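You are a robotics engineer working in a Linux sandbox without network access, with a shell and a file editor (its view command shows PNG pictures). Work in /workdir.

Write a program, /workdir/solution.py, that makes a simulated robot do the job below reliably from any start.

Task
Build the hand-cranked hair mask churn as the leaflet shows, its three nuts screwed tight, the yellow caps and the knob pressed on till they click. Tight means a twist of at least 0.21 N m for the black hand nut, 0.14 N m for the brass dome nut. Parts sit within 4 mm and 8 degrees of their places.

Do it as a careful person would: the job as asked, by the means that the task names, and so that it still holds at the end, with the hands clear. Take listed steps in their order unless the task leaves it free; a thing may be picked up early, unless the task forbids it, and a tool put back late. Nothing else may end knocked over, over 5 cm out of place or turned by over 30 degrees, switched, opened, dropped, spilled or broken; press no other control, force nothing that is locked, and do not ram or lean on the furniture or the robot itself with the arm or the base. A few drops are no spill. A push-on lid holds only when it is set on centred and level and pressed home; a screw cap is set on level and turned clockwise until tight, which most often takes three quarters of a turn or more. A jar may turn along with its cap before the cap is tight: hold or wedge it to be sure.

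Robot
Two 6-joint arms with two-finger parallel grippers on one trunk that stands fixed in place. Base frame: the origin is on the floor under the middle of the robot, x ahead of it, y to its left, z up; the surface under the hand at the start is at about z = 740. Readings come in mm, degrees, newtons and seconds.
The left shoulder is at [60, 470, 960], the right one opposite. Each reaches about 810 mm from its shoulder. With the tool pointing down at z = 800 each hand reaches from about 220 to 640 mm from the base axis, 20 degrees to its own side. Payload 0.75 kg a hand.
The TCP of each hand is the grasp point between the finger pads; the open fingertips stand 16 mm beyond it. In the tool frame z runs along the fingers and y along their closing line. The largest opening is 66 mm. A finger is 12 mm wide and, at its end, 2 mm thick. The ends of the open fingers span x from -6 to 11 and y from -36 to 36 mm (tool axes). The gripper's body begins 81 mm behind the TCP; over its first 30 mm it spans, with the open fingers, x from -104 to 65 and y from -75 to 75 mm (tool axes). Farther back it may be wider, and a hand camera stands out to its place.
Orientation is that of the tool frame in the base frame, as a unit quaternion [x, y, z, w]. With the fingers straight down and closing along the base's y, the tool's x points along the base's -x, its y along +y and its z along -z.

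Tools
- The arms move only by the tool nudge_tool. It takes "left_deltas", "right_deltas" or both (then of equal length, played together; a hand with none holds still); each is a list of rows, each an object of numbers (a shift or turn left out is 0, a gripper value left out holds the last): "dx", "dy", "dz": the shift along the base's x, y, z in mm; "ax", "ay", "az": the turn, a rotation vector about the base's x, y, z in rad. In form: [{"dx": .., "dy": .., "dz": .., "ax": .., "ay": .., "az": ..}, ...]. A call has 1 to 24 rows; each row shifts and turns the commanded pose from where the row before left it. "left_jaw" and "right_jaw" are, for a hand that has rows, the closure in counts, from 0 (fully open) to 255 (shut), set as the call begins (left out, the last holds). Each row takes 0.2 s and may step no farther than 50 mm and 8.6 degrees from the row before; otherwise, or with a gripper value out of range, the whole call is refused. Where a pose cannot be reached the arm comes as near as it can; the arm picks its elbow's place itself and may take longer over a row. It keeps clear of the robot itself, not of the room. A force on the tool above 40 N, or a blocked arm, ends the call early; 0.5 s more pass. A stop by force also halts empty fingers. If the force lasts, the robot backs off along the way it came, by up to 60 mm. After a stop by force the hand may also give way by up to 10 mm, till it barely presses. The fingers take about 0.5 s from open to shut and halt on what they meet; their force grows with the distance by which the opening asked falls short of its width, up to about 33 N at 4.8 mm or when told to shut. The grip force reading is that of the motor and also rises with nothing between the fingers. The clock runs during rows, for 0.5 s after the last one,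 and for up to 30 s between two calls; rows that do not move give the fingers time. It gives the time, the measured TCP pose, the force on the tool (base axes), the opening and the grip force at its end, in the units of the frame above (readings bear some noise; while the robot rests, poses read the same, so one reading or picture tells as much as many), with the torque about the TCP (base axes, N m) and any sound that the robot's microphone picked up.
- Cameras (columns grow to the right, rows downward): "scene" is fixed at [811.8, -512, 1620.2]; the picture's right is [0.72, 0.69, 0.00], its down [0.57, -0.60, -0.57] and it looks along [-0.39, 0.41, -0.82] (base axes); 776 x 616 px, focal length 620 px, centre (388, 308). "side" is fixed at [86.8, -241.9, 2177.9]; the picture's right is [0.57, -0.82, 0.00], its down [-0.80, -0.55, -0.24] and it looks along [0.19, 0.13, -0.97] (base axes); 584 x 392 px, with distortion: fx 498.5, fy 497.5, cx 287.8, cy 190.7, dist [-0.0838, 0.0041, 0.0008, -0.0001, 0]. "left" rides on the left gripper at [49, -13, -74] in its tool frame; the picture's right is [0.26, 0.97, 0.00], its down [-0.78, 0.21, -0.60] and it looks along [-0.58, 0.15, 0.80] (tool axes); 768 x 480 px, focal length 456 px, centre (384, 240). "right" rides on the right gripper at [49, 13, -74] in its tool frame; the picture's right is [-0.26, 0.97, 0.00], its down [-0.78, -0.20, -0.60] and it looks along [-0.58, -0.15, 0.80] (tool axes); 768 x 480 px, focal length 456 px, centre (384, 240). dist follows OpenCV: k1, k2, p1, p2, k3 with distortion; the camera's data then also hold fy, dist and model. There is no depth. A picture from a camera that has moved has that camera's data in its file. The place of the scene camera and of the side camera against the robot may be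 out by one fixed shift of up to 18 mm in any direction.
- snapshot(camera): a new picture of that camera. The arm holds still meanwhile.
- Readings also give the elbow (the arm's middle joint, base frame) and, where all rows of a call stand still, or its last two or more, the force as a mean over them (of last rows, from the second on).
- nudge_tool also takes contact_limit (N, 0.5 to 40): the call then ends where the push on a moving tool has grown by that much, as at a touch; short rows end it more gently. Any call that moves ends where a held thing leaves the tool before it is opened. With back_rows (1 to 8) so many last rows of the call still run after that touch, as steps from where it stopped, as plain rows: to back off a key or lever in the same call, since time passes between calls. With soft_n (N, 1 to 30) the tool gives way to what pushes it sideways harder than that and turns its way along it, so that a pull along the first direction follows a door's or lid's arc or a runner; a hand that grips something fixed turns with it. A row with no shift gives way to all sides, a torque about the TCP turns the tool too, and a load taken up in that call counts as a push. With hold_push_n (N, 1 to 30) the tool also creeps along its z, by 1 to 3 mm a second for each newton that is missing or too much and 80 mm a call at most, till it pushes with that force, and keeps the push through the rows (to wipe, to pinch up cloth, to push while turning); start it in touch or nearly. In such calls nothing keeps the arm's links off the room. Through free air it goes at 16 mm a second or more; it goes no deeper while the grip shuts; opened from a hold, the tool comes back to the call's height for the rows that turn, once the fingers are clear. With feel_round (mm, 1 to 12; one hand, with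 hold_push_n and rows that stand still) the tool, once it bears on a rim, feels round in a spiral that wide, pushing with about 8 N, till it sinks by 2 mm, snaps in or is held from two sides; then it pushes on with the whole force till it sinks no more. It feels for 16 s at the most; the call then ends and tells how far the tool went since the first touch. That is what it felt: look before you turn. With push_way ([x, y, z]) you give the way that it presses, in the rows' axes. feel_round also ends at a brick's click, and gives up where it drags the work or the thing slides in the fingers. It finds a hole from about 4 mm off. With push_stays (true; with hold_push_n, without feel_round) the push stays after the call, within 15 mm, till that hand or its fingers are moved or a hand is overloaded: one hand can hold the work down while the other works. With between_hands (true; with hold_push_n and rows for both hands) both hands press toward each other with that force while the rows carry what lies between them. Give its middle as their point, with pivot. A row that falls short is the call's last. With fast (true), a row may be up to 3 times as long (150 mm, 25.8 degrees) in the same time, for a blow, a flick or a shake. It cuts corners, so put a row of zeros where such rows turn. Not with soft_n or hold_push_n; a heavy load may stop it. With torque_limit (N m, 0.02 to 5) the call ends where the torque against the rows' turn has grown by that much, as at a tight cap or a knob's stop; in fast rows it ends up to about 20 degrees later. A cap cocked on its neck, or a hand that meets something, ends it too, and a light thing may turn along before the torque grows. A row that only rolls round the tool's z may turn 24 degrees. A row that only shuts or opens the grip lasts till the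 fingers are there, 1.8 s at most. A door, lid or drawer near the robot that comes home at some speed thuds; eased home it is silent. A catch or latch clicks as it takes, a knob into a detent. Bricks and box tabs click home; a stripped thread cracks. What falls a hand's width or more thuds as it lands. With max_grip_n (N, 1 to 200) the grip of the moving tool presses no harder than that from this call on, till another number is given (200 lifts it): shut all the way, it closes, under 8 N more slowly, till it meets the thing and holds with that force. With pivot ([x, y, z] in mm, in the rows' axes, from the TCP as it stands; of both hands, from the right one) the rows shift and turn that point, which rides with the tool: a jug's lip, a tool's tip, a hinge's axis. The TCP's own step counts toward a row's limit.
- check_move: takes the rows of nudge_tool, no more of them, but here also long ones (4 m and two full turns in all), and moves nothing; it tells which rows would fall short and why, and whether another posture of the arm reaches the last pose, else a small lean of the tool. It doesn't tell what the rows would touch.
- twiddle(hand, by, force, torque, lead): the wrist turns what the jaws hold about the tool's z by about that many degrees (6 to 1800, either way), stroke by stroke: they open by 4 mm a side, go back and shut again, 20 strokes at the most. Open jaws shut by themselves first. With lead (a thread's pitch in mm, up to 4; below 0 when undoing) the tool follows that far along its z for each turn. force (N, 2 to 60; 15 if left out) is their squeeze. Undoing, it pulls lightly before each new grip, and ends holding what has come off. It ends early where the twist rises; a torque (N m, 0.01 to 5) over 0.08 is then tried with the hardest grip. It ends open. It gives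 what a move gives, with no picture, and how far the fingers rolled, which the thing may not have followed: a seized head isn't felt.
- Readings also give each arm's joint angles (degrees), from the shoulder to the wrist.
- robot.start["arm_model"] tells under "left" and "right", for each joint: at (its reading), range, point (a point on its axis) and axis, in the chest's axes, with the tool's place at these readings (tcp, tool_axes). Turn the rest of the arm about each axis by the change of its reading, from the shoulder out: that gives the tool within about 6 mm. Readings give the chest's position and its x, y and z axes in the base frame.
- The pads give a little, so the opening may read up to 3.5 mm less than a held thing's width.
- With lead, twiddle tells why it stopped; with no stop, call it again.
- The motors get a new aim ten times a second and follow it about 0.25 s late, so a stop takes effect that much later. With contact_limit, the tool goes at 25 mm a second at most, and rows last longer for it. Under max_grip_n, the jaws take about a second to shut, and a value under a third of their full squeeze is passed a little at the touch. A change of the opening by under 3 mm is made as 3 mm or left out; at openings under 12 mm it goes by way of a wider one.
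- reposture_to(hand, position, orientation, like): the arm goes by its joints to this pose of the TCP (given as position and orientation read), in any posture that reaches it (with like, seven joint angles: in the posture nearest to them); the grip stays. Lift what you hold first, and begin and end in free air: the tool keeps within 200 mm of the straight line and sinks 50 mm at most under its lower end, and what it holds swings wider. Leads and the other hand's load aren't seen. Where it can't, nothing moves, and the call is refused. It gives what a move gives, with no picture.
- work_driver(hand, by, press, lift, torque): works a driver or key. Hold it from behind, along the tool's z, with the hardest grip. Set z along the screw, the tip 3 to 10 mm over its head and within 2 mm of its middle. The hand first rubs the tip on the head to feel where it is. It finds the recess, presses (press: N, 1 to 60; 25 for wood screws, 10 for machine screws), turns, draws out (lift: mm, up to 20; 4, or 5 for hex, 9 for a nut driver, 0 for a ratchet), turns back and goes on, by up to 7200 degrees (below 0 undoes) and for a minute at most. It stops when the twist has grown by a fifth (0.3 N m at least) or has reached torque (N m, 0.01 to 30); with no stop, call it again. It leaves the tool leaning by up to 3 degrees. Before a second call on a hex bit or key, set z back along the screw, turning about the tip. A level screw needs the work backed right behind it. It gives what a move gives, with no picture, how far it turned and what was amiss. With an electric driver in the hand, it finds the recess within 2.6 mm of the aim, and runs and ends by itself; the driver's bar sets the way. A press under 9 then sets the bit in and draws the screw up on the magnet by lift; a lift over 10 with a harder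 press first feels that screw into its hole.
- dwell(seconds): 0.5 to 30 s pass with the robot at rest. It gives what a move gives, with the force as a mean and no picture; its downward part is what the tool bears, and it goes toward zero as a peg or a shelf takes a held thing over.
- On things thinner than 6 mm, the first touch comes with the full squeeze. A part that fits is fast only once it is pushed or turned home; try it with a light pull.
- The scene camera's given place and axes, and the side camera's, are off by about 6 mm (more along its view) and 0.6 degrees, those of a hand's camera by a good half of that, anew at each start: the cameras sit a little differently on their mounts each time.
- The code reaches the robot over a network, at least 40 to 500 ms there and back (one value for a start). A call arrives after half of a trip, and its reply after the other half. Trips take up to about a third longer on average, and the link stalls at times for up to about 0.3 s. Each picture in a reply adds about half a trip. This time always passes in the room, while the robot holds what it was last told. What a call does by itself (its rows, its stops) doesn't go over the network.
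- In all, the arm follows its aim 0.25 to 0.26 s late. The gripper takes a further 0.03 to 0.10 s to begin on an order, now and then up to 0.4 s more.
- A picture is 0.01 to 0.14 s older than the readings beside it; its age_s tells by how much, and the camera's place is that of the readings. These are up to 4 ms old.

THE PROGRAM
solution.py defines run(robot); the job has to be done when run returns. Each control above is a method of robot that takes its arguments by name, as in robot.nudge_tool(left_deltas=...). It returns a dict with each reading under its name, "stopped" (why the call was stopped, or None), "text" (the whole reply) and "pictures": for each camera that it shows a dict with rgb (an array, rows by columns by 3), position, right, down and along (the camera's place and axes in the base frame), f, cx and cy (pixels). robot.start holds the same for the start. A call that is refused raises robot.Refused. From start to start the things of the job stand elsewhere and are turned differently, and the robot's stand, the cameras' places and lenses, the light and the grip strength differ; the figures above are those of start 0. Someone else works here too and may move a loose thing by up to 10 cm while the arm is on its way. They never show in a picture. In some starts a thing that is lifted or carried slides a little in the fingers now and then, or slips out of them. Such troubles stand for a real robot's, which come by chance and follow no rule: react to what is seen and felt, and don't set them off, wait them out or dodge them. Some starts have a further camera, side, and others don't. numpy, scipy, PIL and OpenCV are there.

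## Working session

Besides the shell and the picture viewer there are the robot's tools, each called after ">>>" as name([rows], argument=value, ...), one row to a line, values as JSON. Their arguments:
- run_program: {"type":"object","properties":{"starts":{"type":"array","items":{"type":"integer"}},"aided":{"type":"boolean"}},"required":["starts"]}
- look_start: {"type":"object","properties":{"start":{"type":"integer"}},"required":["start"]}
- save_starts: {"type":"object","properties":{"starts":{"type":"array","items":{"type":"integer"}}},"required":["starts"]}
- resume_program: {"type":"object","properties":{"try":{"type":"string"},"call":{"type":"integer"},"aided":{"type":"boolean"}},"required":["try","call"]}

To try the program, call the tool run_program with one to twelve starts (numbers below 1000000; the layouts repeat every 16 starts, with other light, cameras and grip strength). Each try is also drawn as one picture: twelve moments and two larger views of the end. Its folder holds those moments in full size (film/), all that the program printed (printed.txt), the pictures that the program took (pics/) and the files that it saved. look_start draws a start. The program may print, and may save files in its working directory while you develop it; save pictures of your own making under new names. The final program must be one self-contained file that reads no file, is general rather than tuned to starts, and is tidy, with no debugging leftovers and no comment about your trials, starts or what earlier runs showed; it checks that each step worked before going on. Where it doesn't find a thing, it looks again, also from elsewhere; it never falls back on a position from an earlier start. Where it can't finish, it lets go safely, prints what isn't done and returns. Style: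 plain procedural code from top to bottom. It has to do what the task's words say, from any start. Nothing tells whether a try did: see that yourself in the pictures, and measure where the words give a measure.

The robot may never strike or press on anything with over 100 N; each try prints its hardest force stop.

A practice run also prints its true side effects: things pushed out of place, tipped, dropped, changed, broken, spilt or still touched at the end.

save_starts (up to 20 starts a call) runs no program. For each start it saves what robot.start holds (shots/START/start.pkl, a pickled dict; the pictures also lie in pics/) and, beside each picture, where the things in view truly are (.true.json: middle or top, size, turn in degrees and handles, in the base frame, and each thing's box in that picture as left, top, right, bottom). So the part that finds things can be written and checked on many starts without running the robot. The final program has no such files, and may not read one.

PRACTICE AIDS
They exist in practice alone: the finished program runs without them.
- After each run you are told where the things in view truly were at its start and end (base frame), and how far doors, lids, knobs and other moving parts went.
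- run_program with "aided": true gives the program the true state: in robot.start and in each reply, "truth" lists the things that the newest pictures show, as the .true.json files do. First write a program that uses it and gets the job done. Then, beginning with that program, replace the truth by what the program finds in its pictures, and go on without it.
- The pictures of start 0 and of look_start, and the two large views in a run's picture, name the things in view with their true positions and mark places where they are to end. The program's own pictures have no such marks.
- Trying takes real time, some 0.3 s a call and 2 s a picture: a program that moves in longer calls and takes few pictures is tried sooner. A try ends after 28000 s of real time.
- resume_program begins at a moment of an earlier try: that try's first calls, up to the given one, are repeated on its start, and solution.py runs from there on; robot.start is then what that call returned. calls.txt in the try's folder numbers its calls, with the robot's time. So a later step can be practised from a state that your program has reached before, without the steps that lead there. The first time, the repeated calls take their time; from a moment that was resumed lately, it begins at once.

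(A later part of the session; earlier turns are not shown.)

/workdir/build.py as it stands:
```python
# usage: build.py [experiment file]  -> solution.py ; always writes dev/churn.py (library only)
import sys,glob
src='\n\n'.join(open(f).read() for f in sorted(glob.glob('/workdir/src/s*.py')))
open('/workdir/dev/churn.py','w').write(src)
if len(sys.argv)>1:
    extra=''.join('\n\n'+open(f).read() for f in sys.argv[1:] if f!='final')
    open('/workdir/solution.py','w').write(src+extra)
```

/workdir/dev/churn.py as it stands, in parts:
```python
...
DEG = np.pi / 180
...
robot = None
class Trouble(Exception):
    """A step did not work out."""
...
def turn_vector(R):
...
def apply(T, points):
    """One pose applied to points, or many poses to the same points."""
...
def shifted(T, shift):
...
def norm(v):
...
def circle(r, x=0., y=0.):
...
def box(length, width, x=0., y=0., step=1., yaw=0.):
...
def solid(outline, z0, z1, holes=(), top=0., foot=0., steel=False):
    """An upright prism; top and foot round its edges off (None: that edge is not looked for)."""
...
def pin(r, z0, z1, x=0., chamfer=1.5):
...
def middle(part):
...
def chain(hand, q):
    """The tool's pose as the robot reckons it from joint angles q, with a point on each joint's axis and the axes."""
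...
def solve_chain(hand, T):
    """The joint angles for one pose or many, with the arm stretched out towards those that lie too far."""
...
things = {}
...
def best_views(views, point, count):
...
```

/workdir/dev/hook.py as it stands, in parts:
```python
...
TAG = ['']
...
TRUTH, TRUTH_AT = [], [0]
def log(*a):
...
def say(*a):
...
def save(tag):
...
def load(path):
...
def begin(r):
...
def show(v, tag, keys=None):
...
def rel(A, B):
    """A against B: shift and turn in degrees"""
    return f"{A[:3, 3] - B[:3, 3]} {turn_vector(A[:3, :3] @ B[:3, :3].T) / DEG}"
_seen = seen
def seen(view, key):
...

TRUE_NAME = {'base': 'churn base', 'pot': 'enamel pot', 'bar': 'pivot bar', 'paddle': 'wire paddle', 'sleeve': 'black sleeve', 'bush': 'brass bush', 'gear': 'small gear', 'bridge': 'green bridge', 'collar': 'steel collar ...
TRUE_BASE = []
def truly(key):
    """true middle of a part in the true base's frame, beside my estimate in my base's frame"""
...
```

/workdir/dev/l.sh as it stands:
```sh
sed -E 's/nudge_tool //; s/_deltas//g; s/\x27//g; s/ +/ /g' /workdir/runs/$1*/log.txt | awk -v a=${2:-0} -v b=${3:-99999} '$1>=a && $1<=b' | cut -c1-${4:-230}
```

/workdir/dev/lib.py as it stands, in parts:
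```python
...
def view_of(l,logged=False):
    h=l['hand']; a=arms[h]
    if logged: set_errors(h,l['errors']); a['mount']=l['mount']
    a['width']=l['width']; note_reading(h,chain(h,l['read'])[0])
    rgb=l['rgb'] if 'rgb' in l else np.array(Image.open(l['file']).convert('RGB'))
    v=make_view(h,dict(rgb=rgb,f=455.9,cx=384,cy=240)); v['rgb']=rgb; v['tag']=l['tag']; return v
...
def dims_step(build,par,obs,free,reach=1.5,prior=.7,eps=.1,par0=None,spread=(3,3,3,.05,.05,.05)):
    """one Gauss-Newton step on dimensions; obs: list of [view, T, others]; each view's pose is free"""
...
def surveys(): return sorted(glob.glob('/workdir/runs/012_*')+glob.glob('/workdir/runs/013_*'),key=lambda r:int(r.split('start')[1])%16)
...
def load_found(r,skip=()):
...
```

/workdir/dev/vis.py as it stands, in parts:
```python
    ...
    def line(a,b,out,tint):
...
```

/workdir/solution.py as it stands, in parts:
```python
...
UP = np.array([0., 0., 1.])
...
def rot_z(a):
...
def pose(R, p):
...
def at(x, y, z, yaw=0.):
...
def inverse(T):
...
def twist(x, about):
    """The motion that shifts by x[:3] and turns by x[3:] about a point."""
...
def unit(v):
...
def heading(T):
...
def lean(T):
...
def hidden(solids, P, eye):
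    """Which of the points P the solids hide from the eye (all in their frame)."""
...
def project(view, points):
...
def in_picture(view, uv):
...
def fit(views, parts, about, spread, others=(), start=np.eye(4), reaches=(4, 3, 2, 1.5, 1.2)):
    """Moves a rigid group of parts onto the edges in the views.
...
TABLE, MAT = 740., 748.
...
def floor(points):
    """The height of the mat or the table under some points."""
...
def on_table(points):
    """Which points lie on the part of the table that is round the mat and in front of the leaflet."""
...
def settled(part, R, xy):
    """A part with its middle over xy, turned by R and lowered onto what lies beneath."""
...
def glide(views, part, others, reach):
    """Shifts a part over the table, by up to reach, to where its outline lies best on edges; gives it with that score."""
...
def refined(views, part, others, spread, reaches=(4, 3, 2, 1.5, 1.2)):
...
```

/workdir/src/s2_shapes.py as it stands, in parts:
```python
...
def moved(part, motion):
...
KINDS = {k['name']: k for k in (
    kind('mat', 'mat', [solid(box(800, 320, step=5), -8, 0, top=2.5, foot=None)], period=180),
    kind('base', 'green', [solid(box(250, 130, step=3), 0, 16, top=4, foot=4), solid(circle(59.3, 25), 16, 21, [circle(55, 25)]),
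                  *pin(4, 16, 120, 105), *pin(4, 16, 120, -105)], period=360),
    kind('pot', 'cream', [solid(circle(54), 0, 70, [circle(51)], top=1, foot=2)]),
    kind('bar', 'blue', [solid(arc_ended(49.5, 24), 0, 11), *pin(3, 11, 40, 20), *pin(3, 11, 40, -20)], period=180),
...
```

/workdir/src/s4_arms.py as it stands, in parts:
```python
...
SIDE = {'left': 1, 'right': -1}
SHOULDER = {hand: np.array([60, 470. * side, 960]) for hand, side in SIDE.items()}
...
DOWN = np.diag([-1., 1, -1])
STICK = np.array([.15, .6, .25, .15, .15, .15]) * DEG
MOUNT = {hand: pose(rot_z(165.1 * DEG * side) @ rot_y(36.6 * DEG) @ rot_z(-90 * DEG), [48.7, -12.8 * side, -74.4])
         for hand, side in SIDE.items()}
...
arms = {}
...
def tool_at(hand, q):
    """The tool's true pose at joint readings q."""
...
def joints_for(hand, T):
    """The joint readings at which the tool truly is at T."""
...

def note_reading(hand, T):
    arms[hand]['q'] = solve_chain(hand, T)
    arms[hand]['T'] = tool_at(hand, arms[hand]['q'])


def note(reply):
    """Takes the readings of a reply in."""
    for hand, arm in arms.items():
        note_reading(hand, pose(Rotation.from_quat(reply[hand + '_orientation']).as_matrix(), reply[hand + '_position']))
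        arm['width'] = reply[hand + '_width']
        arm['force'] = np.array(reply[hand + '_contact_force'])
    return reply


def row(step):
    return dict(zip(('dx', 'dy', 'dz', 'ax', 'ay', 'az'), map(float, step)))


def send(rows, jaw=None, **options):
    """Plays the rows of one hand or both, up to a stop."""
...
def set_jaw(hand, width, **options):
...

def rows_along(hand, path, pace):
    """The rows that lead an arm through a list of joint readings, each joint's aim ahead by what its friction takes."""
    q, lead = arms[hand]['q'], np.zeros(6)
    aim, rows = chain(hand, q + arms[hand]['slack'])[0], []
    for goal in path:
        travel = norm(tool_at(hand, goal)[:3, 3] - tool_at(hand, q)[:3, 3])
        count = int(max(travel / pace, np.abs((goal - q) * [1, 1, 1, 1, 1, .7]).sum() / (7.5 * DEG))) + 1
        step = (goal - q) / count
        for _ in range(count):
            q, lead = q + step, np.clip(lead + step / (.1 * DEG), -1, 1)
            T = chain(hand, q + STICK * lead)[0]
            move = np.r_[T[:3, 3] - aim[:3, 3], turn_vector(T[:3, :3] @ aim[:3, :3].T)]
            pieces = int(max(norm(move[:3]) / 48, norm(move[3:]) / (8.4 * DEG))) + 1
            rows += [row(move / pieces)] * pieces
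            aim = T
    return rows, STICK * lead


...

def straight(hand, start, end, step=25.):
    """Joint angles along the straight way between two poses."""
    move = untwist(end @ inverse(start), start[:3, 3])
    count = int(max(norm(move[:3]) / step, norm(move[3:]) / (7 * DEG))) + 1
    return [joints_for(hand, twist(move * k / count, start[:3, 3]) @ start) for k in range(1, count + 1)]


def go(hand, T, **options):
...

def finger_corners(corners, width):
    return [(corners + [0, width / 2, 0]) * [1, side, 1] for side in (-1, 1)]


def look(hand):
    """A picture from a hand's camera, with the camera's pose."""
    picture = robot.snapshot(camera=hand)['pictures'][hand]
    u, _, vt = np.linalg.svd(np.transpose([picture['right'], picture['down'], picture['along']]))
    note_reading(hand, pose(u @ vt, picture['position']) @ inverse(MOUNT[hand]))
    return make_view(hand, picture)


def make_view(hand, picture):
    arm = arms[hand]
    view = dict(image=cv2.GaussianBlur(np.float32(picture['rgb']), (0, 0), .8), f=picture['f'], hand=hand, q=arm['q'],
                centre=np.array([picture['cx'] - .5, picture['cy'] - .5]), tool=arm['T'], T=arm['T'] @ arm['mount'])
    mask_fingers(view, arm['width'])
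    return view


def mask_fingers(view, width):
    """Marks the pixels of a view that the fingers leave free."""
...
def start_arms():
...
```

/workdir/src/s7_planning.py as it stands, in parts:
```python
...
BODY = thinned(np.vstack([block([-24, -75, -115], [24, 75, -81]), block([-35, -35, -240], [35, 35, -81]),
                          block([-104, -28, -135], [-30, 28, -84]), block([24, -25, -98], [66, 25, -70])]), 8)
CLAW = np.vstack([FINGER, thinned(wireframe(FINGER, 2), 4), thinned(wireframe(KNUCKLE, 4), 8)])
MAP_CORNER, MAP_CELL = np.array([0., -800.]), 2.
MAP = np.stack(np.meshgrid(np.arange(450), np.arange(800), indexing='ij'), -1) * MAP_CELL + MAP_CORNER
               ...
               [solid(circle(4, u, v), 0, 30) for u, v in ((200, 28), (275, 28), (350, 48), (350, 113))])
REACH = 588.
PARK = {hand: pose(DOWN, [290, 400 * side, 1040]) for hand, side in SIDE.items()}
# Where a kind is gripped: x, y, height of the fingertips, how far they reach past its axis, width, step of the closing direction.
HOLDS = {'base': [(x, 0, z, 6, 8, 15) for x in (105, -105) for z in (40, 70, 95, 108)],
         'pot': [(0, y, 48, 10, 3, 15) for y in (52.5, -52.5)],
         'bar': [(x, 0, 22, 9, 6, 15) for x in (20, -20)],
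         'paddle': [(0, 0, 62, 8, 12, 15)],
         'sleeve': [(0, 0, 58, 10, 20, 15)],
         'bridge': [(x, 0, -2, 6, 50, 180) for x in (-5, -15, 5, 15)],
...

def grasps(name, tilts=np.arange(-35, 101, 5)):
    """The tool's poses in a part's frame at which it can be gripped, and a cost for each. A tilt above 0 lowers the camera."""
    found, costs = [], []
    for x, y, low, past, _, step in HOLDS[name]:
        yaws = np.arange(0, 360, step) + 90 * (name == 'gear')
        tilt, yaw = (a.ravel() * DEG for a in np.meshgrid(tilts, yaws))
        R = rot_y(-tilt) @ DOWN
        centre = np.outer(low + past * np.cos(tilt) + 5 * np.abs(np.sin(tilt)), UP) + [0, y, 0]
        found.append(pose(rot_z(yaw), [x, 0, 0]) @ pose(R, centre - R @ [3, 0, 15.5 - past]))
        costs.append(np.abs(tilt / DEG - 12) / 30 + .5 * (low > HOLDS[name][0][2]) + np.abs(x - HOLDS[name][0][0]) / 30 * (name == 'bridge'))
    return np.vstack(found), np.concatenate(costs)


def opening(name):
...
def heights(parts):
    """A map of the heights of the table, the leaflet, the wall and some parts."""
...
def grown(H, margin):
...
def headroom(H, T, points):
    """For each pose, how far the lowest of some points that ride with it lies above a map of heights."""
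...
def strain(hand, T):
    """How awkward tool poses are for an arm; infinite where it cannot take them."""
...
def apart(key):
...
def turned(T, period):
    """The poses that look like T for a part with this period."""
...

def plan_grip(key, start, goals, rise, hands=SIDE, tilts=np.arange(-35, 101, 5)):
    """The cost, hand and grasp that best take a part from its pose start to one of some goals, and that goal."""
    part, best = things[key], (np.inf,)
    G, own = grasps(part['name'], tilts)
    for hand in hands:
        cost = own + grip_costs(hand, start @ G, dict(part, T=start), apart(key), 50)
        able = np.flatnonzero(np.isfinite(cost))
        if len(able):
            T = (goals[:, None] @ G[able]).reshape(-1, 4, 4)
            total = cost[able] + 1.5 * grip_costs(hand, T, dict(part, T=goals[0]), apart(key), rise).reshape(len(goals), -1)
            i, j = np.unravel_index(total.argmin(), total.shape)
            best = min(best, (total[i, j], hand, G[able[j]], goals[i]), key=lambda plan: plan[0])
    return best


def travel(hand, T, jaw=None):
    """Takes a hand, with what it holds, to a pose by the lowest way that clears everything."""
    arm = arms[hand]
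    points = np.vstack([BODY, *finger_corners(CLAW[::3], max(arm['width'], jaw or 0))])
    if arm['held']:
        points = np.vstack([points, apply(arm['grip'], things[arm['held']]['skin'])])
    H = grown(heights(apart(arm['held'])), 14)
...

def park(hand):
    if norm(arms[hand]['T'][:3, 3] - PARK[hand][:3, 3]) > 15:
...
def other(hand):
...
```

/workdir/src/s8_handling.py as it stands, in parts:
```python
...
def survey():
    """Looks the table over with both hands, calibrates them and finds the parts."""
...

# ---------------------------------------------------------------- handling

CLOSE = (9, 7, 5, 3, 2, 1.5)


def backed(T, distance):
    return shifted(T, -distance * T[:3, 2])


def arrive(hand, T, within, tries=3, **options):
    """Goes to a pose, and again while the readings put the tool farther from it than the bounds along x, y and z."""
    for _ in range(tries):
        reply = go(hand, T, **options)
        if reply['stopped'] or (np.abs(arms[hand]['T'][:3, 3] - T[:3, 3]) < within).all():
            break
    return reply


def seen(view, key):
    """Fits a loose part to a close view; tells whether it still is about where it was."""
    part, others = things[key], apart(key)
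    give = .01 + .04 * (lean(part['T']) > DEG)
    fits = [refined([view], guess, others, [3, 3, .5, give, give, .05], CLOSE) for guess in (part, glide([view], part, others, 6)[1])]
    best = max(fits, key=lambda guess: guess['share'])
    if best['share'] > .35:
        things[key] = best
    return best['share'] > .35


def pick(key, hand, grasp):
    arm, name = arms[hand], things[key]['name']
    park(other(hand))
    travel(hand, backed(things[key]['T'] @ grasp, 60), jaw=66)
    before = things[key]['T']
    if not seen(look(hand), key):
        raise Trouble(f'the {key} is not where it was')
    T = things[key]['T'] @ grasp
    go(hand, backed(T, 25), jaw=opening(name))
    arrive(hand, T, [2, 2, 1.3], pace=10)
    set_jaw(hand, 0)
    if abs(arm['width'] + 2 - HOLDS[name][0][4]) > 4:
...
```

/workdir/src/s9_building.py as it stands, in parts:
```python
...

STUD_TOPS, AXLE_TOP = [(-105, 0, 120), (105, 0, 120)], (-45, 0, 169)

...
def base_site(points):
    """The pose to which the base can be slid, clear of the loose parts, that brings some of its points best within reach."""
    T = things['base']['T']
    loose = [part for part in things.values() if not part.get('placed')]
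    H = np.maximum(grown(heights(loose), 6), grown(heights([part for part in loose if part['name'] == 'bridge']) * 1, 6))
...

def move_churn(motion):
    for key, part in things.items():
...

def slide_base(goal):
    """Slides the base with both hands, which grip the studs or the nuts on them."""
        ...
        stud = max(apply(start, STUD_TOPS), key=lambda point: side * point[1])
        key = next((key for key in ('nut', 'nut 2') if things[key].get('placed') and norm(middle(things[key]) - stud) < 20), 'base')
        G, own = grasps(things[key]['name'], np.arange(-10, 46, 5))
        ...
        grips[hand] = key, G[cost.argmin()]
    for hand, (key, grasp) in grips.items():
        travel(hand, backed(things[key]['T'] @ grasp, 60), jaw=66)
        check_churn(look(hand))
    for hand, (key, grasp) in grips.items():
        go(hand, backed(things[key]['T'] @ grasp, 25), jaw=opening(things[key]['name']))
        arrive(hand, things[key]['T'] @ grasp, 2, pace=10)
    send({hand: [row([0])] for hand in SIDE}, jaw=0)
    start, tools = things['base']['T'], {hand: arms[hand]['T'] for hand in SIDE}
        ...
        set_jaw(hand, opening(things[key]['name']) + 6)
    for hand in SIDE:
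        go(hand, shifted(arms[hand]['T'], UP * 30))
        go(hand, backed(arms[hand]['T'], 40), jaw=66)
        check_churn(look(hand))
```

```bash
cd /workdir; sh dev/l.sh 016 104 136 260 | grep -v -E "grip |churn |refit " | head -40; cd dev; python3 - <<'E'
from lib import *
from scipy.optimize import least_squares
D=pickle.load(open('/workdir/runs/017_start1/servo.pkl','rb')); h='right'
S=np.array([solve_chain(h,d[h]['aim'])-d[h]['q'] for d in D]); S-=S.mean(0); W=np.array([np.r_[d[h]['F'],d[h]['M']] for d in D]); W-=W.mean(0)
B=np.linalg.lstsq(S/DEG,W,rcond=None)[0]; print(B.T); print((W-S/DEG@B).std(0),W.std(0))
T,p,a=chain(h,D[0][h]['q']); J=np.c_[np.cross(a,T[:3,3]-p)/1000,a]; print(J); print(np.linalg.inv(J)); print(np.linalg.pinv(J[:,:3]))
E
```

```text
105 {left: 3} t=197 l p=[454.7 -24.6 822.4] F=[ 4. -8.1 3.4] w=4.5 g=33.6 
106 bar above [-0.6 4.8 4.8]
106 mine [24.4 4.4 52.8] yaw 0.8 tilt 1.2 true [24. 4. 63.] yaw -4.0 tilt 26 z [ 23. 102.]
106 saved bar above t=197
107 {left: 2, hold_push_n: 4, push_way: [0, 0, -1]} t=198 l p=[454.8 -24.7 822. ] F=[ 1.7 -4.7 4.5] w=4.5 g=32.7 
107 bar touch [-1.7 4. 4. ] [ 1.7 -4.7 4.5]
108 {left: 6, hold_push_n: 8, push_way: [0, 0, -1], soft_n: 1} t=200 l p=[456.4 -25.1 819.8] F=[-2.4 1.1 10.2] w=4.5 g=32.4 
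108 bar soft [-2.5 2.4 1.6] [-2.4 1.1 10.2]
109 {left: 2, hold_push_n: 8, push_way: [0, 0, -1], feel_round: 4} t=212 l p=[455.7 -23. 812.9] F=[-4.2 5. 0. ] w=4.5 g=33.2 stopped in row 2 (left hand): it sank and bears again, or is held from two sides; the commanded pose is now the measured one the left t
109 bar felt [-0.6 5.2 -5.3] [-4.2 5. 0. ]
109 bar seated [-0.6 5.2 -0.3] [-4.2 5. 0. ]
110 mine [26.1 5.2 43.7] yaw 6.2 tilt 1.4 true [23. -3. 47.] yaw -15.0 tilt 4 z [25. 68.]
111 {left: 3, soft_n: 1} t=214 l p=[455.9 -23.1 813.1] F=[-2.8 1. -0.5] w=4.5 g=33.3 
112 {left: 1, left_jaw: 185} t=215 l p=[456.2 -22.7 813.1] F=[-3.6 3.4 -0.4] w=18.6 g=0.1 
113 {left: 6} t=217 l p=[456.3 -24.2 864.2] F=[ 1.6 -0.3 -3.6] w=18.6 g=0.0 
114 {left: 2, left_jaw: 0} t=218 l p=[451.2 -15.6 894. ] F=[ 7.6 -8.4 -2. ] w=65.9 g=0.0 
115 bar mine [25.1 4.6 43.3] yaw 6.3 tilt 1.6 true [24. -2. 42.] yaw -15.0 tilt 0 z [22. 62.]
115 saved bar t=218
115 plan paddle left 1.2 tilt 25
116 {left: 19, left_jaw: 0} t=223 l p=[589.7 432. 886.4] F=[0.7 0.7 2.9] w=65.9 g=0.1 
117 seen paddle True 0.68 [-1.1 0.3 0.2] [ 0.1 0.4 -0.2]
118 {left: 2, left_jaw: 162} t=225 l p=[603.7 427.5 842.5] F=[-5.7 -0.5 0.9] w=24.3 g=0.0 
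119 {left: 3} t=226 l p=[613.4 427.1 821.2] F=[-5. 0.2 1.3] w=24.3 g=0.1 
120 {left: 1, left_jaw: 255} t=228 l p=[614.8 426.9 821.7] F=[-1.7 0. 1.1] w=10.9 g=33.0 
121 {left: 6} t=229 l p=[613.5 426.3 864.8] F=[ 1.5 1. -4.4] w=10.9 g=32.7 
122 {left: 23} t=235 l p=[457.9 -19.2 926.2] F=[-0.5 -0.5 1.4] w=10.9 g=33.2 
124 {left: 4} t=236 l p=[459.1 -18.6 901.8] F=[ 0.4 -0.5 1.3] w=10.9 g=33.0 
125 paddle above [2. 0.7 8.7]
125 mine [ 8.1 -0.8 123.6] yaw -83.3 tilt 1.8 true [ 7. -1. 126.] yaw 7.0 tilt 2 z [ 73. 178.]
125 saved paddle above t=236
126 {left: 2, hold_push_n: 4, push_way: [0, 0, -1]} t=238 l p=[459. -18.2 896.2] F=[ 0.5 -1.3 1.7] w=10.9 g=32.9 
126 paddle touch [2.3 0.4 2.7] [ 0.5 -1.3 1.7]
127 {left: 6, hold_push_n: 8, push_way: [0, 0, -1], soft_n: 1} t=240 l p=[458.4 -19.2 878.1] F=[-0.4 -0.3 2.2] w=10.9 g=33.1 
127 paddle soft [ 1.3 -0.5 -15.3] [-0.4 -0.3 2.2]
128 {left: 2, hold_push_n: 6, push_way: [0, 0, -1], soft_n: 1} t=241 l p=[458.4 -19. 873.4] F=[ 0.3 -0.9 2. ] w=10.9 g=32.7 
128 paddle seated [ 1.6 -0.4 8.9] [ 0.3 -0.9 2. ]
129 mine [ 7.7 0.5 95.5] yaw -83.2 tilt 2.3 true [ 7. 0. 97.] yaw 7.0 tilt 2 z [ 45. 150.]
130 {left: 3, soft_n: 1} t=242 l p=[458.4 -19. 872.9] F=[-0.2 -1.6 2. ] w=10.9 g=32.9 
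131 {left: 1, left_jaw: 162} t=243 l p=[458.4 -18.5 870.6] F=[ 1. -1.6 1.1] w=23.7 g=0.1 
132 {left: 4} t=245 l p=[457.9 -16.9 900.1] F=[ 1.7 -1.9 -2.6] w=23.7 g=0.0 
[[ 1.38 -3.29  5.63  4.3   1.24  2.69]
 [-0.31 -2.68  4.44  3.69  0.53  2.82]
 [-0.59  1.63  2.88  2.53 -0.78  1.46]
 [ 0.07 -0.01 -0.04 -0.38  0.29 -0.12]
 [-0.14  0.01  0.04  0.12 -0.35  0.23]
 [ 0.01  0.    0.01  0.1  -0.01  0.04]]
[1.38 1.19 0.67 0.05 0.06 0.02] [4.56 3.71 1.45 0.12 0.12 0.03]
[[-0.34  0.38  0.    0.    0.    1.  ]
 [-0.02 -0.02 -0.51 -0.65  0.76  0.  ]
 [-0.21 -0.18 -0.33 -0.65  0.76  0.  ]
 [-0.11  0.13  0.01  0.73  0.63 -0.28]
 [-0.15 -0.12 -0.05 -0.64  0.77  0.06]
 [ 0.   -0.    0.    0.14  0.19 -0.97]]
[[-1.41  2.51 -4.04  0.32  1.62 -1.44]
 [ 1.63  2.16 -3.49 -0.49  1.23  1.9 ]
 [-0.   -0.98 -1.89 -0.11  2.87  0.21]
 [-0.32 -0.38  0.75  0.97 -0.99 -0.67]
 [-0.27  0.46 -0.84  0.77  1.16 -0.43]
 [-0.1   0.04 -0.06  0.3   0.09 -1.22]]
[[-1.14  1.21 -1.63 -0.35 -1.68  0.  ]
 [ 1.34  1.11 -1.47  0.48 -1.49  0.  ]
 [-0.01 -1.87 -0.21  0.01  0.58 -0.  ]]
```

```bash
cd /workdir
python3 - <<'E'
import re
p='/workdir/src/s4_arms.py'; s=open(p).read()
s=s.replace("STICK = np.array([.15, .6, .25, .15, .15, .15]) * DEG\n","RUN_UP = np.array([.3, .9, .5, .4, .4, .3]) * DEG\n")
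a=s.index('def note_reading'); b=s.index('def row(')
s=s[:a]+'''def note(reply):
    """Takes the readings of a reply in."""
    for hand, side in SIDE.items():
        read = chain(hand, np.delete(reply[hand + '_joint angles'], 2) * DEG * [-side, 1, 1, -side, 1, -side])[0]
        q = solve_chain(hand, shifted(read, (reply[hand + '_position'] - read[:3, 3]) / 2))
        arms[hand].update(q=q, T=tool_at(hand, q), width=reply[hand + '_width'], force=np.array(reply[hand + '_contact_force']))
    return reply


'''+s[b:]
a=s.index('def rows_along'); b=s.index('def straight')
s=s[:a]+'''def friction(hand, q):
    """How far each joint trails its aim; at the shoulder that grows with the reach."""
    wrist = chain(hand, q)[1][3]
    return np.array([.15, .1 + .0016 * norm((wrist - SHOULDER[hand])[:2]), .42, .18, .25, .1]) * DEG


def rows_along(hand, path, pace):
    """The rows that lead an arm through a list of joint readings, each joint's aim ahead by what its friction takes."""
    q, slack = arms[hand]['q'], arms[hand]['slack']
    aim, lead, rows = chain(hand, q + slack)[0], np.clip(slack / friction(hand, q), -1, 1), []
    for goal in path:
        travel = norm(tool_at(hand, goal)[:3, 3] - tool_at(hand, q)[:3, 3])
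        count = int(max(travel / pace, np.abs((goal - q) * [1, 1, 1, 1, 1, .7]).sum() / (7.5 * DEG))) + 1
        step = (goal - q) / count
        for _ in range(count):
            q, lead = q + step, np.clip(lead + step / (.08 * DEG), -1, 1)
            T = chain(hand, q + friction(hand, q) * lead)[0]
            move = np.r_[T[:3, 3] - aim[:3, 3], turn_vector(T[:3, :3] @ aim[:3, :3].T)]
            pieces = int(max(norm(move[:3]) / 48, norm(move[3:]) / (8.4 * DEG))) + 1
            rows += [row(move / pieces)] * pieces
            aim = T
    return rows, friction(hand, q) * lead


def follow(paths, pace=30., rest=0, touching=False, **options):
    """Leads one arm or both along paths of joint readings, and keeps track of how far their aims lie from where they are."""
    plans = {hand: rows_along(hand, path, pace) for hand, path in paths.items()}
    length = max(len(rows) for rows, _ in plans.values()) + rest
    for hand, (_, lead) in plans.items():
        arms[hand]['slack'] = lead
    reply = send({hand: rows + [row([0])] * (length - len(rows)) for hand, (rows, _) in plans.items()}, **options)
    if touching and not reply['stopped']:
        for hand, path in paths.items():
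            arms[hand]['slack'] = arms[hand]['slack'] + path[-1] - arms[hand]['q']
    return reply


'''+s[b:]
s=s.replace('''def finger_corners(''','''def shift(hand, way, **options):
    return go(hand, shifted(arms[hand]['T'], way), **options)


def line_up(hand, T, way, point, within, **options):
    """Brings the tool to T, with each joint's friction taken up in the sense in which it turns to go on along a way.

    It comes again while a point of the tool lies farther than within from its line.
    """
    q = joints_for(hand, T)
    start = q - RUN_UP * np.sign(joints_for(hand, shifted(T, 10 * way)) - q)
    for _ in range(4):
        path = straight(hand, arms[hand]['T'], tool_at(hand, start)) + [start, (start + q) / 2, q]
        if follow({hand: path}, pace=16, **options)['stopped']:
            raise Trouble(f'the {hand} hand met something')
        miss = apply(T, point) - apply(arms[hand]['T'], point)
        if norm(np.cross(miss, way)) < within and abs(miss @ way) < 3:
            break


def finger_corners(''',1)
a=s.index('def look(hand)'); b=s.index('def make_view')
s=s[:a]+'''def look(hand):
    return make_view(hand, robot.snapshot(camera=hand)['pictures'][hand])


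'''+s[b:]
open(p,'w').write(s)
p='/workdir/dev/lib.py'; s=open(p).read()
s=s.replace("note_reading(h,chain(h,l['read'])[0])","a['q']=l['read']; a['T']=tool_at(h,a['q'])")
open(p,'w').write(s)
E
python3 build.py; cd dev; export OMP_NUM_THREADS=1; cat > /tmp/t.py <<'E'
from lib import *
import lib
obs=[]
for r in surveys()[1:6:2]:
    V=load_found(r); b=things['base']
    for v in best_views(V,middle(b),5): obs.append([v,b['T'].copy(),[p for k,p in things.items() if k not in('base','mat')]])
def build(p): return [solid(box(p['L'], p['W'], step=3), 0, p['h'], top=p['top'], foot=p['foot']), solid(circle(p['R'], 25), p['h'], p['rh'], [circle(p['r'], 25)]),*pin(4, p['h'], p['s'], 105), *pin(4, p['h'], p['s'], -105)]
for h0 in (16,18):
    par=dict(L=250,W=130,h=h0,top=4,foot=4,R=59.3,r=55,rh=h0+5,s=120)
    for it in range(7):
        q,sd=dims_step(build,par,obs,['h','top','foot','R','r','rh'],reach=2 if it<3 else 1.3,spread=(3,3,1,.005,.005,.05))
    print(par,sd,q.mean())
E
cp /tmp/t.py t_tmp.py; time python3 t_tmp.py
```

```text
{'L': 250, 'W': 130, 'h': 17.373, 'top': 4.805, 'foot': 6.891, 'R': 59.318, 'r': 54.766, 'rh': 22.065, 's': 120} {'h': np.float64(0.11), 'top': np.float64(0.14), 'foot': np.float64(0.2), 'R': np.float64(0.04), 'r': np.float64(0.04), 'rh': np.float64(0.11)} 0.7501083225784076
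{'L': 250, 'W': 130, 'h': 17.532, 'top': 4.857, 'foot': 6.874, 'R': 59.372, 'r': 54.719, 'rh': 22.281, 's': 120} {'h': np.float64(0.1), 'top': np.float64(0.14), 'foot': np.float64(0.2), 'R': np.float64(0.04), 'r': np.float64(0.04), 'rh': np.float64(0.11)} 0.7507210194161115
real	0m30.869s
user	0m30.473s
sys	0m0.344s
```

```bash
cd /workdir; python3 - <<'E'
p='/workdir/src/s2_shapes.py'; s=open(p).read()
s=s.replace("[solid(box(250, 130, step=3), 0, 16, top=4, foot=4), solid(circle(59.3, 25), 16, 21, [circle(55, 25)]),\n                  *pin(4, 16, 120, 105), *pin(4, 16, 120, -105)]",
 "[solid(box(250, 130, step=3), 0, 18, top=5.3, foot=6.5), solid(circle(59.4, 25), 18, 22.8, [circle(54.7, 25)]),\n                  *pin(4, 18, 120, 105), *pin(4, 18, 120, -105)]")
open(p,'w').write(s)
p='/workdir/src/s4_arms.py'; s=open(p).read()
s=s.replace("def shift(hand, way","def nudge(hand, way")
open(p,'w').write(s)
p='/workdir/src/s7_planning.py'; s=open(p).read()
s=s.replace("costs.append(","costs.append(")
s=s.replace("centre - R @ [3, 0, 15.5 - past]","centre - R @ [3 * ('nut' not in name), 0, 15.5 - past]")
s=s.replace("def grasps(name, tilts=np.arange(-35, 101, 5)):","def grasps(name, tilts):")
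s=s.replace("REACH = 588.\n","REACH = 588.\nTILTS = np.arange(-50, 101, 5)\n")
s=s.replace("def plan_grip(key, start, goals, rise, hands=SIDE, tilts=np.arange(-35, 101, 5)):","def plan_grip(key, start, goals, rise, tilts=TILTS):")
s=s.replace("    for hand in hands:\n        cost = own","    for hand in SIDE:\n        cost = own")
a=s.index('def travel'); b=s.index('def park')
s=s[:a]+'''def outer_points(hand, width=0):
    """Points on the outside of a hand, opened at least to a width, and of what it holds, in the tool's frame."""
    arm = arms[hand]
    points = [BODY, *finger_corners(CLAW[::3], max(arm['width'], width))]
    return np.vstack(points + ([apply(arm['grip'], things[arm['held']]['skin'])] if arm['held'] else []))


def travel(hand, T, jaw=None):
    """Takes a hand, with what it holds, to a pose: straight up, across where that clears everything, and straight down."""
    arm = arms[hand]
    points = outer_points(hand, jaw or 0)
    H = grown(heights(apart(arm['held'])), 14)
    ways = []
    for up, down, via in np.ndindex(7, 7, 2):
        ends = shifted(arm['T'], UP * up * 25), shifted(T, UP * down * 25)
        between = [shifted(PARK[hand], [70, -200 * SIDE[hand], 0])] * via
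        q = joints_for(hand, np.array([ends[0], *between, ends[1]]))
        if (up == 0 or np.isfinite(strain(hand, ends[0]))) and (down == 0 or np.isfinite(strain(hand, ends[1]))):
            ways.append((up + down + 5 * via, up, down, ends, q))
    best = (-np.inf,)
    for _, up, down, ends, q in sorted(ways, key=lambda way: way[0]):
        samples = np.vstack([np.linspace(a, b, int(np.abs(b - a).max() / (2.5 * DEG)) + 2) for a, b in zip(q, q[1:])])
        room = headroom(H, np.array([tool_at(hand, sample) for sample in samples]), points).min()
        best = max(best, (room, up, down, ends, q), key=lambda way: way[0])
        if room > 16:
            break
    room, up, down, ends, q = best
    if room < 0:
        raise Trouble(f'the {hand} hand has no clear way')
    if up:
        go(hand, ends[0], pace=20)
    path = list(q[1:]) + straight(hand, ends[1], T) * (down > 0)
    if follow({hand: path}, pace=24 if arm['held'] else 36, rest=1, jaw=jaw)['stopped']:
        raise Trouble(f'the {hand} hand was stopped on its way')


'''+s[b:]
s+='''

def vantage(hand, R, point, radius):
    """The pose, turned like R, from which a hand's camera best sees what lies round a point, past its fingers and load."""
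    arm = arms[hand]
    rays = unit(np.array([(u, v, 1) for u in (0, -.2, .2, -.4, .4) for v in (-.1, -.25)]))
    distances = np.repeat(np.arange(110, 260, 20.) + radius, len(rays))
    T = pose(R, point - apply(arm['mount'], np.tile(rays, (8, 1)) * distances[:, None]) @ R.T)
    room = headroom(grown(heights(apart(arm['held'])), 14), T, outer_points(hand, 66 * (not arm['held'])))
    able = np.flatnonzero((room > 16) & np.isfinite(strain(hand, T)))
    if not len(able):
        raise Trouble(f'the {hand} hand has no place to look from')
    ring = point + np.c_[circle(radius)['p'][::3], np.ones(len(circle(radius)['p'][::3]))]
    view = dict(T=arm['mount'], tool=np.eye(4), f=456, centre=np.array([384, 240]), image=np.zeros((480, 768)))
    mask_fingers(view, arm['width'] if arm['held'] else 66)
    costs = []
    for i in able:
        shown, eye = in_picture(view, project(view, apply(inverse(T[i]), ring))), apply(T[i], arm['mount'][:3, 3])
        for key, part in things.items():
            back = inverse(T[i] @ arm['grip'] if key == arm['held'] else part['T'])
            if key == arm['held'] or (part.get('seat') is not None and norm(middle(part) - point) < 150):
                shown &= ~hidden(part['solids'], apply(back, ring), apply(back, eye))
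        costs.append(distances[i] + 250 * (1 - shown.mean()) + 3 * (i % len(rays)))
    return T[able[np.argmin(costs)]]
'''
open(p,'w').write(s)
p='/workdir/src/s8_handling.py'; s=open(p).read()
a=s.index('# ---------------------------------------------------------------- handling')
s=s[:a]+'''# ---------------------------------------------------------------- handling

CLOSE = (9, 7, 5, 3, 2, 1.5)


def built():
    return [key for key, part in things.items() if part.get('seat') is not None]


def move_churn(motion):
    for key in built():
        things[key] = moved(things[key], motion)


def check_churn(views):
    """Fits the parts that are in place, as one, to some views."""
    T = things['base']['T']
    move_churn(at(*T[:2, 3], MAT, heading(T)) @ inverse(T))
    motion, share, _, _ = fit(views, [things[key] for key in built()], middle(things['base']), [2, 2, 1.2, .003, .003, .015],
                              [part for key, part in things.items() if key not in built()], reaches=CLOSE)
    move_churn(motion)
    return share


def check_part(views, key, spread):
    """Fits one part to close views; tells whether it still is about where it was."""
    part, others = things[key], apart(key)
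    guesses = part, glide(views, part, others, 2 * spread[0])[1]
    near, far = (refined(views, guess, others, spread, CLOSE) for guess in guesses)
    best = far if far['share'] > near['share'] + .03 else near
    if best['share'] > .35:
        things[key] = best
    return best['share'] > .35


def check_grip(view):
    """Fits the held part to a view of its hand, and looks farther if it seems to have slid."""
    arm = arms[view['hand']]
    part = dict(things[arm['held']], T=arm['grip'])
    own, pads = [dict(view, T=arm['mount'])], np.array([3., 0, 10])
    motion, share, _, _ = fit(own, [part], pads, [1.5, .5, 1.5, .01, .02, .03], reaches=CLOSE)
    if share < .6:
        for x, z, pitch in [(x, z, pitch) for x in (-4, 0, 4) for z in (-4, 0, 4) for pitch in (-.2, 0, .2)]:
            slid, match, _, _ = fit(own, [part], pads, [5, .5, 5, .01, .2, .1], start=twist(np.array([x, 0, z, 0, pitch, 0]), pads),
                                    reaches=CLOSE[1:])
            if match > share + .1:
                motion, share = slid, match - .1
    arm['grip'] = motion @ arm['grip']
    things[arm['held']]['T'] = view['tool'] @ arm['grip']
    return share


def close_in(hand, T, width):
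    """Brings the fingers, opened to a width, down round what is to be gripped with the tool at T."""
    travel(hand, shifted(T, UP * 22), jaw=width)
    line_up(hand, shifted(T, UP * 9), -UP, np.zeros(3), 1.8)
    nudge(hand, UP * (T[2, 3] - arms[hand]['T'][2, 3]), pace=5)


def pick(key, hand, grasp):
    arm, part = arms[hand], things[key]
    park(other(hand))
    travel(hand, vantage(hand, (part['T'] @ grasp)[:3, :3], middle(part), part['size']), jaw=66)
    give = .01 + .04 * (lean(part['T']) > DEG)
    if not check_part([look(hand)], key, [3, 3, .7, give, give, .05]):
        raise Trouble(f'the {key} is not where it was')
    close_in(hand, things[key]['T'] @ grasp, opening(part['name']))
    set_jaw(hand, 0)
    if abs(arm['width'] + 1.5 - HOLDS[part['name']][0][4]) > 3.5:
        raise Trouble(f'the {key} is not between the fingers')
    grip = inverse(arm['T']) @ things[key]['T']
    arm.update(held=key, grip=shifted(grip, [0, -apply(grip, grasp[:3, 3])[1], 0]))
    nudge(hand, UP * 40, pace=8)


def held_pose(hand):
    return arms[hand]['T'] @ arms[hand]['grip']


def height(hand, goal):
    """How far the held part is above a goal."""
    return (inverse(goal) @ held_pose(hand))[2, 3]


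def lower(hand, goal, level):
    """Lowers the held part towards a level above its goal, as far as it goes freely; tells whether it got there."""
    nudge(hand, goal[:3, 2] * (level - height(hand, goal)), pace=5, touching=True, contact_limit=12)
    return height(hand, goal) < max(level, 0) + 2.5


def hover(hand, goal, level):
    """Lines the held part up at a level above its goal."""
    grip = arms[hand]['grip']
    line_up(hand, goal @ at(0, 0, level) @ inverse(grip), -goal[:3, 2], grip[:3, 3], .7)


def push(hand, force, rows=2, **options):
    reply = send({hand: [row([0])] * rows}, hold_push_n=force, push_way=[0, 0, -1], **options)
    arms[hand]['slack'] = np.zeros(6)
    return reply


def let_go(hand):
    """Eases the push off and opens the fingers a little."""
    arm = arms[hand]
    nudge(hand, np.zeros(3))
    for _ in range(5):
        if arm['force'][2] > 6:
            send({hand: [row([0, 0, (arm['force'][2] - 3) / 1.8])]})
    things[arm['held']]['T'] = held_pose(hand)
    set_jaw(hand, opening(things[arm['held']]['name']))
    arm['held'] = None


def free_spot(part, near):
    """The place close to a point where a part can be set down on level ground with most room round it."""
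    H = heights([other for other in things.values() if other is not part])
    level = (H == floor(MAP)) & on_table(MAP)
    room = np.maximum(*(cv2.distanceTransform(np.uint8(level & (H == z)), cv2.DIST_L2, 3) for z in (MAT, TABLE))) * MAP_CELL
    around = cv2.distanceTransform(np.uint8(H <= MAT + 1), cv2.DIST_L2, 3) * MAP_CELL
    cost = norm(MAP - near[:2]) - 3 * np.minimum(around, 55) + 1e4 * (room < norm(part['skin'][:, :2]).max() + 5)
    return MAP.reshape(-1, 2)[cost.argmin()]


def set_down(hand, goal):
    """Stands the held part on the table."""
    travel(hand, goal @ at(0, 0, 25) @ inverse(arms[hand]['grip']))
    check_grip(look(hand))
    hover(hand, goal, 9)
    lower(hand, goal, -3)
    key = arms[hand]['held']
    let_go(hand)
    things[key] = settled(things[key], goal[:3, :3], middle(things[key]))


def plan_fetch(key, goals, rise, tilts):
    """The cheapest way to take a part to one of some goals: its cost and its legs, one, or two with a halt on the table."""
    part = things[key]
    direct = plan_grip(key, part['T'], goals, rise, tilts)
    best = direct[0], [direct]
    if direct[0] > 6:
        for near in (np.array([330, 0]), middle(part)):
            xy = free_spot(part, near)
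            for yaw in range(0, part['period'] or 90, 90):
                halt = settled(part, rot_z(yaw * DEG), xy)['T']
                first = plan_grip(key, part['T'], turned(halt, 360 if part['period'] > 45 else part['period']), 30)
                if first[0] + 3 < best[0]:
                    second = plan_grip(key, first[3], goals, rise, tilts)
                    best = min(best, (first[0] + second[0] + 3, [first, second]), key=lambda plan: plan[0])
    return best
'''
open(p,'w').write(s)
p='/workdir/src/s9_building.py'; s=open(p).read()
s=s.replace("STUD_TOPS, AXLE_TOP = [(-105, 0, 120), (105, 0, 120)], (-45, 0, 169)","STUD_TOPS, AXLE_TOP = [(-105, 0, 120), (105, 0, 120)], (-45, 0, 171)")
a=s.index("    loose = [part"); b=s.index("    askew =")
s=s[:a]+'''    H = grown(heights([part for key, part in things.items() if key not in built()]), 6)
    if 'bridge' not in built():
        H = np.maximum(H, heights([dict(things['bridge'], solids=[solid(box(130, 82), 0, 8)])]))
    rim = np.insert(things['base']['solids'][0]['outline']['p'], 2, 0, 1)
'''+s[b:]
a=s.index("def move_churn"); b=s.index("def slide_base"); s=s[:a]+s[b:]
s=s.replace("things[key].get('placed') and norm","key in built() and norm")
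a=s.index("    for hand, (key, grasp) in grips.items():\n        travel(hand, backed"); b=s.index("    send({hand: [row([0])] for hand in SIDE}, jaw=0)")
s=s[:a]+'''    for hand, (key, grasp) in grips.items():
        T = things[key]['T'] @ grasp
        travel(hand, vantage(hand, T[:3, :3], T[:3, 3], 20), jaw=66)
        check_churn([look(hand)])
        close_in(hand, things[key]['T'] @ grasp, opening(things[key]['name']))
'''+s[b:]
a=s.index("    for hand in SIDE:\n        go(hand, shifted(arms[hand]['T'], UP * 30))")
s=s[:a]+'''    for hand in SIDE:
        T = arms[hand]['T']
        travel(hand, vantage(hand, T[:3, :3], T[:3, 3], 20), jaw=66)
        check_churn([look(hand)])
'''
open(p,'w').write(s)
open('/workdir/src/sa_steps.py','w').write('''# ---------------------------------------------------------------- building

# The leaflet's steps: the kind of part, its seat on the base (x, y, z, yaw in degrees), the kind of part that it goes on,
# and how far above its seat it meets that.
STEPS = (('pot', (25, 0, 18, 0), 'base', 5), ('bar', (25, 0, 22, 0), 'pot', 66),
         ('paddle', (5, 0, 34, 0), 'bar', 28), ('paddle', (45, 0, 34, 0), 'bar', 28),
         ('sleeve', (-105, 0, 18, 0), 'base', 102), ('sleeve', (105, 0, 18, 0), 'base', 102),
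         ('bridge', (0, 0, 100, 0), 'base', 20),
         ('nut', (-105, 0, 108, 0), 'base', 12), ('nut', (105, 0, 108, 0), 'base', 12),
         ('collar', (-45, 0, 108, 0), 'bridge', 63), ('bush', (5, 0, 101.5, 0), 'paddle', 27.5), ('bush', (45, 0, 101.5, 0), 'paddle', 27.5),
         ('gear', (5, 0, 116, 90), 'paddle', 21), ('gear', (45, 0, 116, 0), 'paddle', 21),
         ('cap', (5, 0, 129, 0), 'paddle', 8), ('cap', (45, 0, 129, 0), 'paddle', 8),
         ('big gear', (-45, 0, 116, 0), 'bridge', 55), ('crank', (-45, 0, 150, 90), 'big gear', 10),
         ('dome nut', (-45, 0, 160, 0), 'bridge', 11), ('knob', (-45, 45, 160, 0), 'crank', 16))


def nearest_built(name, seat):
    return min((key for key in built() if things[key]['name'] == name), key=lambda key: norm((things[key]['seat'] - seat)[:3, 3]))


def goal_on(host, seat):
    """Where a seat is, going by where the part is that carries it."""
    return things[host]['T'] @ inverse(things[host]['seat']) @ seat


def fetch(name, seat, rise):
    """Takes up a loose part of a kind; gives the hand, and the seat turned as the part is to come on it."""
    goals = turned(things['base']['T'] @ seat, KINDS[name]['period'])
    tilts = np.zeros(1) if 'nut' in name else TILTS
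    plans = {key: plan_fetch(key, goals, rise, tilts) for key, part in things.items() if part['name'] == name and key not in built()}
    key = min(plans, key=lambda key: plans[key][0])
    cost, legs = plans[key]
    if not np.isfinite(cost):
        raise Trouble(f'no hand can bring the {key} to its place')
    for leg in legs:
        _, hand, grasp, goal = leg
        pick(key, hand, grasp)
        if leg is not legs[-1]:
            set_down(hand, goal)
    return hand, inverse(things['base']['T']) @ goal


def aim(hand, host, seat, entry):
    """Looks at the host and the held part, and lines that up just above where they meet; gives the goal."""
    arm, views = arms[hand], []
    for _ in range(2):
        goal = goal_on(host, seat)
        if views:
            travel(hand, goal @ at(0, 0, entry + 22) @ inverse(arm['grip']))
        else:
            travel(hand, vantage(hand, (goal @ inverse(arm['grip']))[:3, :3], apply(goal, [0, 0, entry]), 15))
        views.append(look(hand))
        check_grip(views[-1])
        check_churn(views)
        if things[host]['name'] in LOOSE_HOSTS:
            check_part(views, host, LOOSE_HOSTS[things[host]['name']])
    goal = goal_on(host, seat)
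    hover(hand, goal, entry + 6)
    return goal


LOOSE_HOSTS = {'pot': [.7, .7, .2, .002, .002, .01], 'bar': [1.5, 1.5, .3, .003, .003, .04], 'paddle': [1, 1, .3, .012, .012, .05],
               'bridge': [.4, .4, .2, .004, .002, .003], 'big gear': [.4, .4, .3, .01, .01, .07], 'crank': [.7, .7, .3, .01, .01, .06]}


def enter(hand, goal, level):
    """Lowers the held part to a level, and feels round for the way if it is held up."""
    if not lower(hand, goal, level):
        push(hand, 8, feel_round=4)
        if height(hand, goal) > max(level, 0) + 2.5 and not lower(hand, goal, level):
            raise Trouble(f"the {arms[hand]['held']} does not go down")


def verify(hand, key):
    """Looks whether a part that was let go sits where it should."""
    part = things[key]
    travel(hand, vantage(hand, arms[hand]['T'][:3, :3], middle(part), min(part['size'], 40)), jaw=66)
    views = [look(hand)]
    check_churn(views)
    return check_part(views, key, [2, 2, 1.5, .015, .015, .06])


def install(name, place, host_name, entry):
    seat = at(*place[:3], place[3] * DEG)
    host = nearest_built(host_name, seat)
    hand, seat = fetch(name, seat, entry + 25)
    key = arms[hand]['held']
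    goal = aim(hand, host, seat, entry)
    if entry > 12:
        enter(hand, goal, entry - 8)
    enter(hand, goal, -4)
    let_go(hand)
    things[key].update(seat=seat, T=goal)
    verify(hand, key)
    return key
''')
E
cat > dev/hook2.py <<'E'
def wrap_fn(name, after, before=lambda *a, **k: None):
    f = globals()[name]
    def g(*a, **k):
        s = before(*a, **k); r = f(*a, **k); after(s, r, *a, **k); return r
    globals()[name] = g
def tilt_of(G): return round(np.degrees(np.arctan2(-G[2, 0], -G[2, 2])))
def _a(T, ok, views, key, spread): log('part', key, ok, round(things[key].get('share', 0), 2), rel(things[key]['T'], T)); show(views[-1], 'part ' + key)
wrap_fn('check_part', _a, lambda views, key, spread: things[key]['T'])
def _a(G, s, view): log('grip', np.round(s, 2), rel(arms[view['hand']]['grip'], G)); show(view, 'grip')
wrap_fn('check_grip', _a, lambda view: arms[view['hand']]['grip'])
def _a(T, s, views): log('churn', np.round(s, 2), rel(things['base']['T'], T), 'z', round(things['base']['T'][2, 3] - MAT, 1)); show(views[-1], 'churn')
wrap_fn('check_churn', _a, lambda views: things['base']['T'])
def _a(_, r, key, *a): log('plan', key, round(r[0], 1), [(l[1], round(l[0], 1), 'tilt', tilt_of(l[2]), l[3][:3, 3]) for l in r[1] if len(l) > 1])
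wrap_fn('plan_fetch', _a)
def off(hand, goal): return (inverse(goal) @ held_pose(hand))[:3, 3]
def _a(_, r, hand, goal, level): log('lower', round(level, 1), r, off(hand, goal), arms[hand]['force'])
wrap_fn('lower', _a)
def _a(_, r, hand, goal, level):
    log('hover', round(level, 1), off(hand, goal)); key = arms[hand]['held']
    if TRUTH and 'base' in built(): look(hand); things[key]['T'] = held_pose(hand); log('  true', key, truly(key))
wrap_fn('hover', _a)
def _a(_, r, hand, key): say('verify', key, r, round(things[key].get('share', 0), 2), truly(key))
wrap_fn('verify', _a)
E
python3 - <<'E'
p='/workdir/dev/hook.py'; s=open(p).read()
a=s.index('_seen = seen'); b=s.index('TRUE_NAME ='); s=s[:a]+s[b:]
s=s.replace("'cap': 'yellow shaft cap'}","'cap': 'yellow shaft cap', 'nut': 'hand nut', 'dome nut': 'dome', 'knob': 'knob'}")
open(p,'w').write(s)
E
cat > dev/x20.py <<'E'
def run(r):
    begin(r); start_arms(); TAG[0]='survey'; survey(); TAG[0]=''
    say({k:round(p.get('score',0),2) for k,p in things.items()}); things['base']['seat']=np.eye(4); save('survey')
    site=base_site(STUD_TOPS+[AXLE_TOP]); say('site',site[:3,3]); slide_base(site); say('base',things['base']['T'][:3,3]); save('slid')
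    for i,s in enumerate(STEPS[:7]):
        install(*s); save(str(i))
E
python3 build.py dev/hook.py dev/hook2.py dev/x20.py; grep -n "placed" src/*.py; python3 -c "
import ast;ast.parse(open('solution.py').read())"; ls src
```

```text
s1_geometry.py
s2_shapes.py
s3_pictures.py
s4_arms.py
s5_survey.py
s6_finding.py
s7_planning.py
s8_handling.py
s9_building.py
sa_steps.py
```

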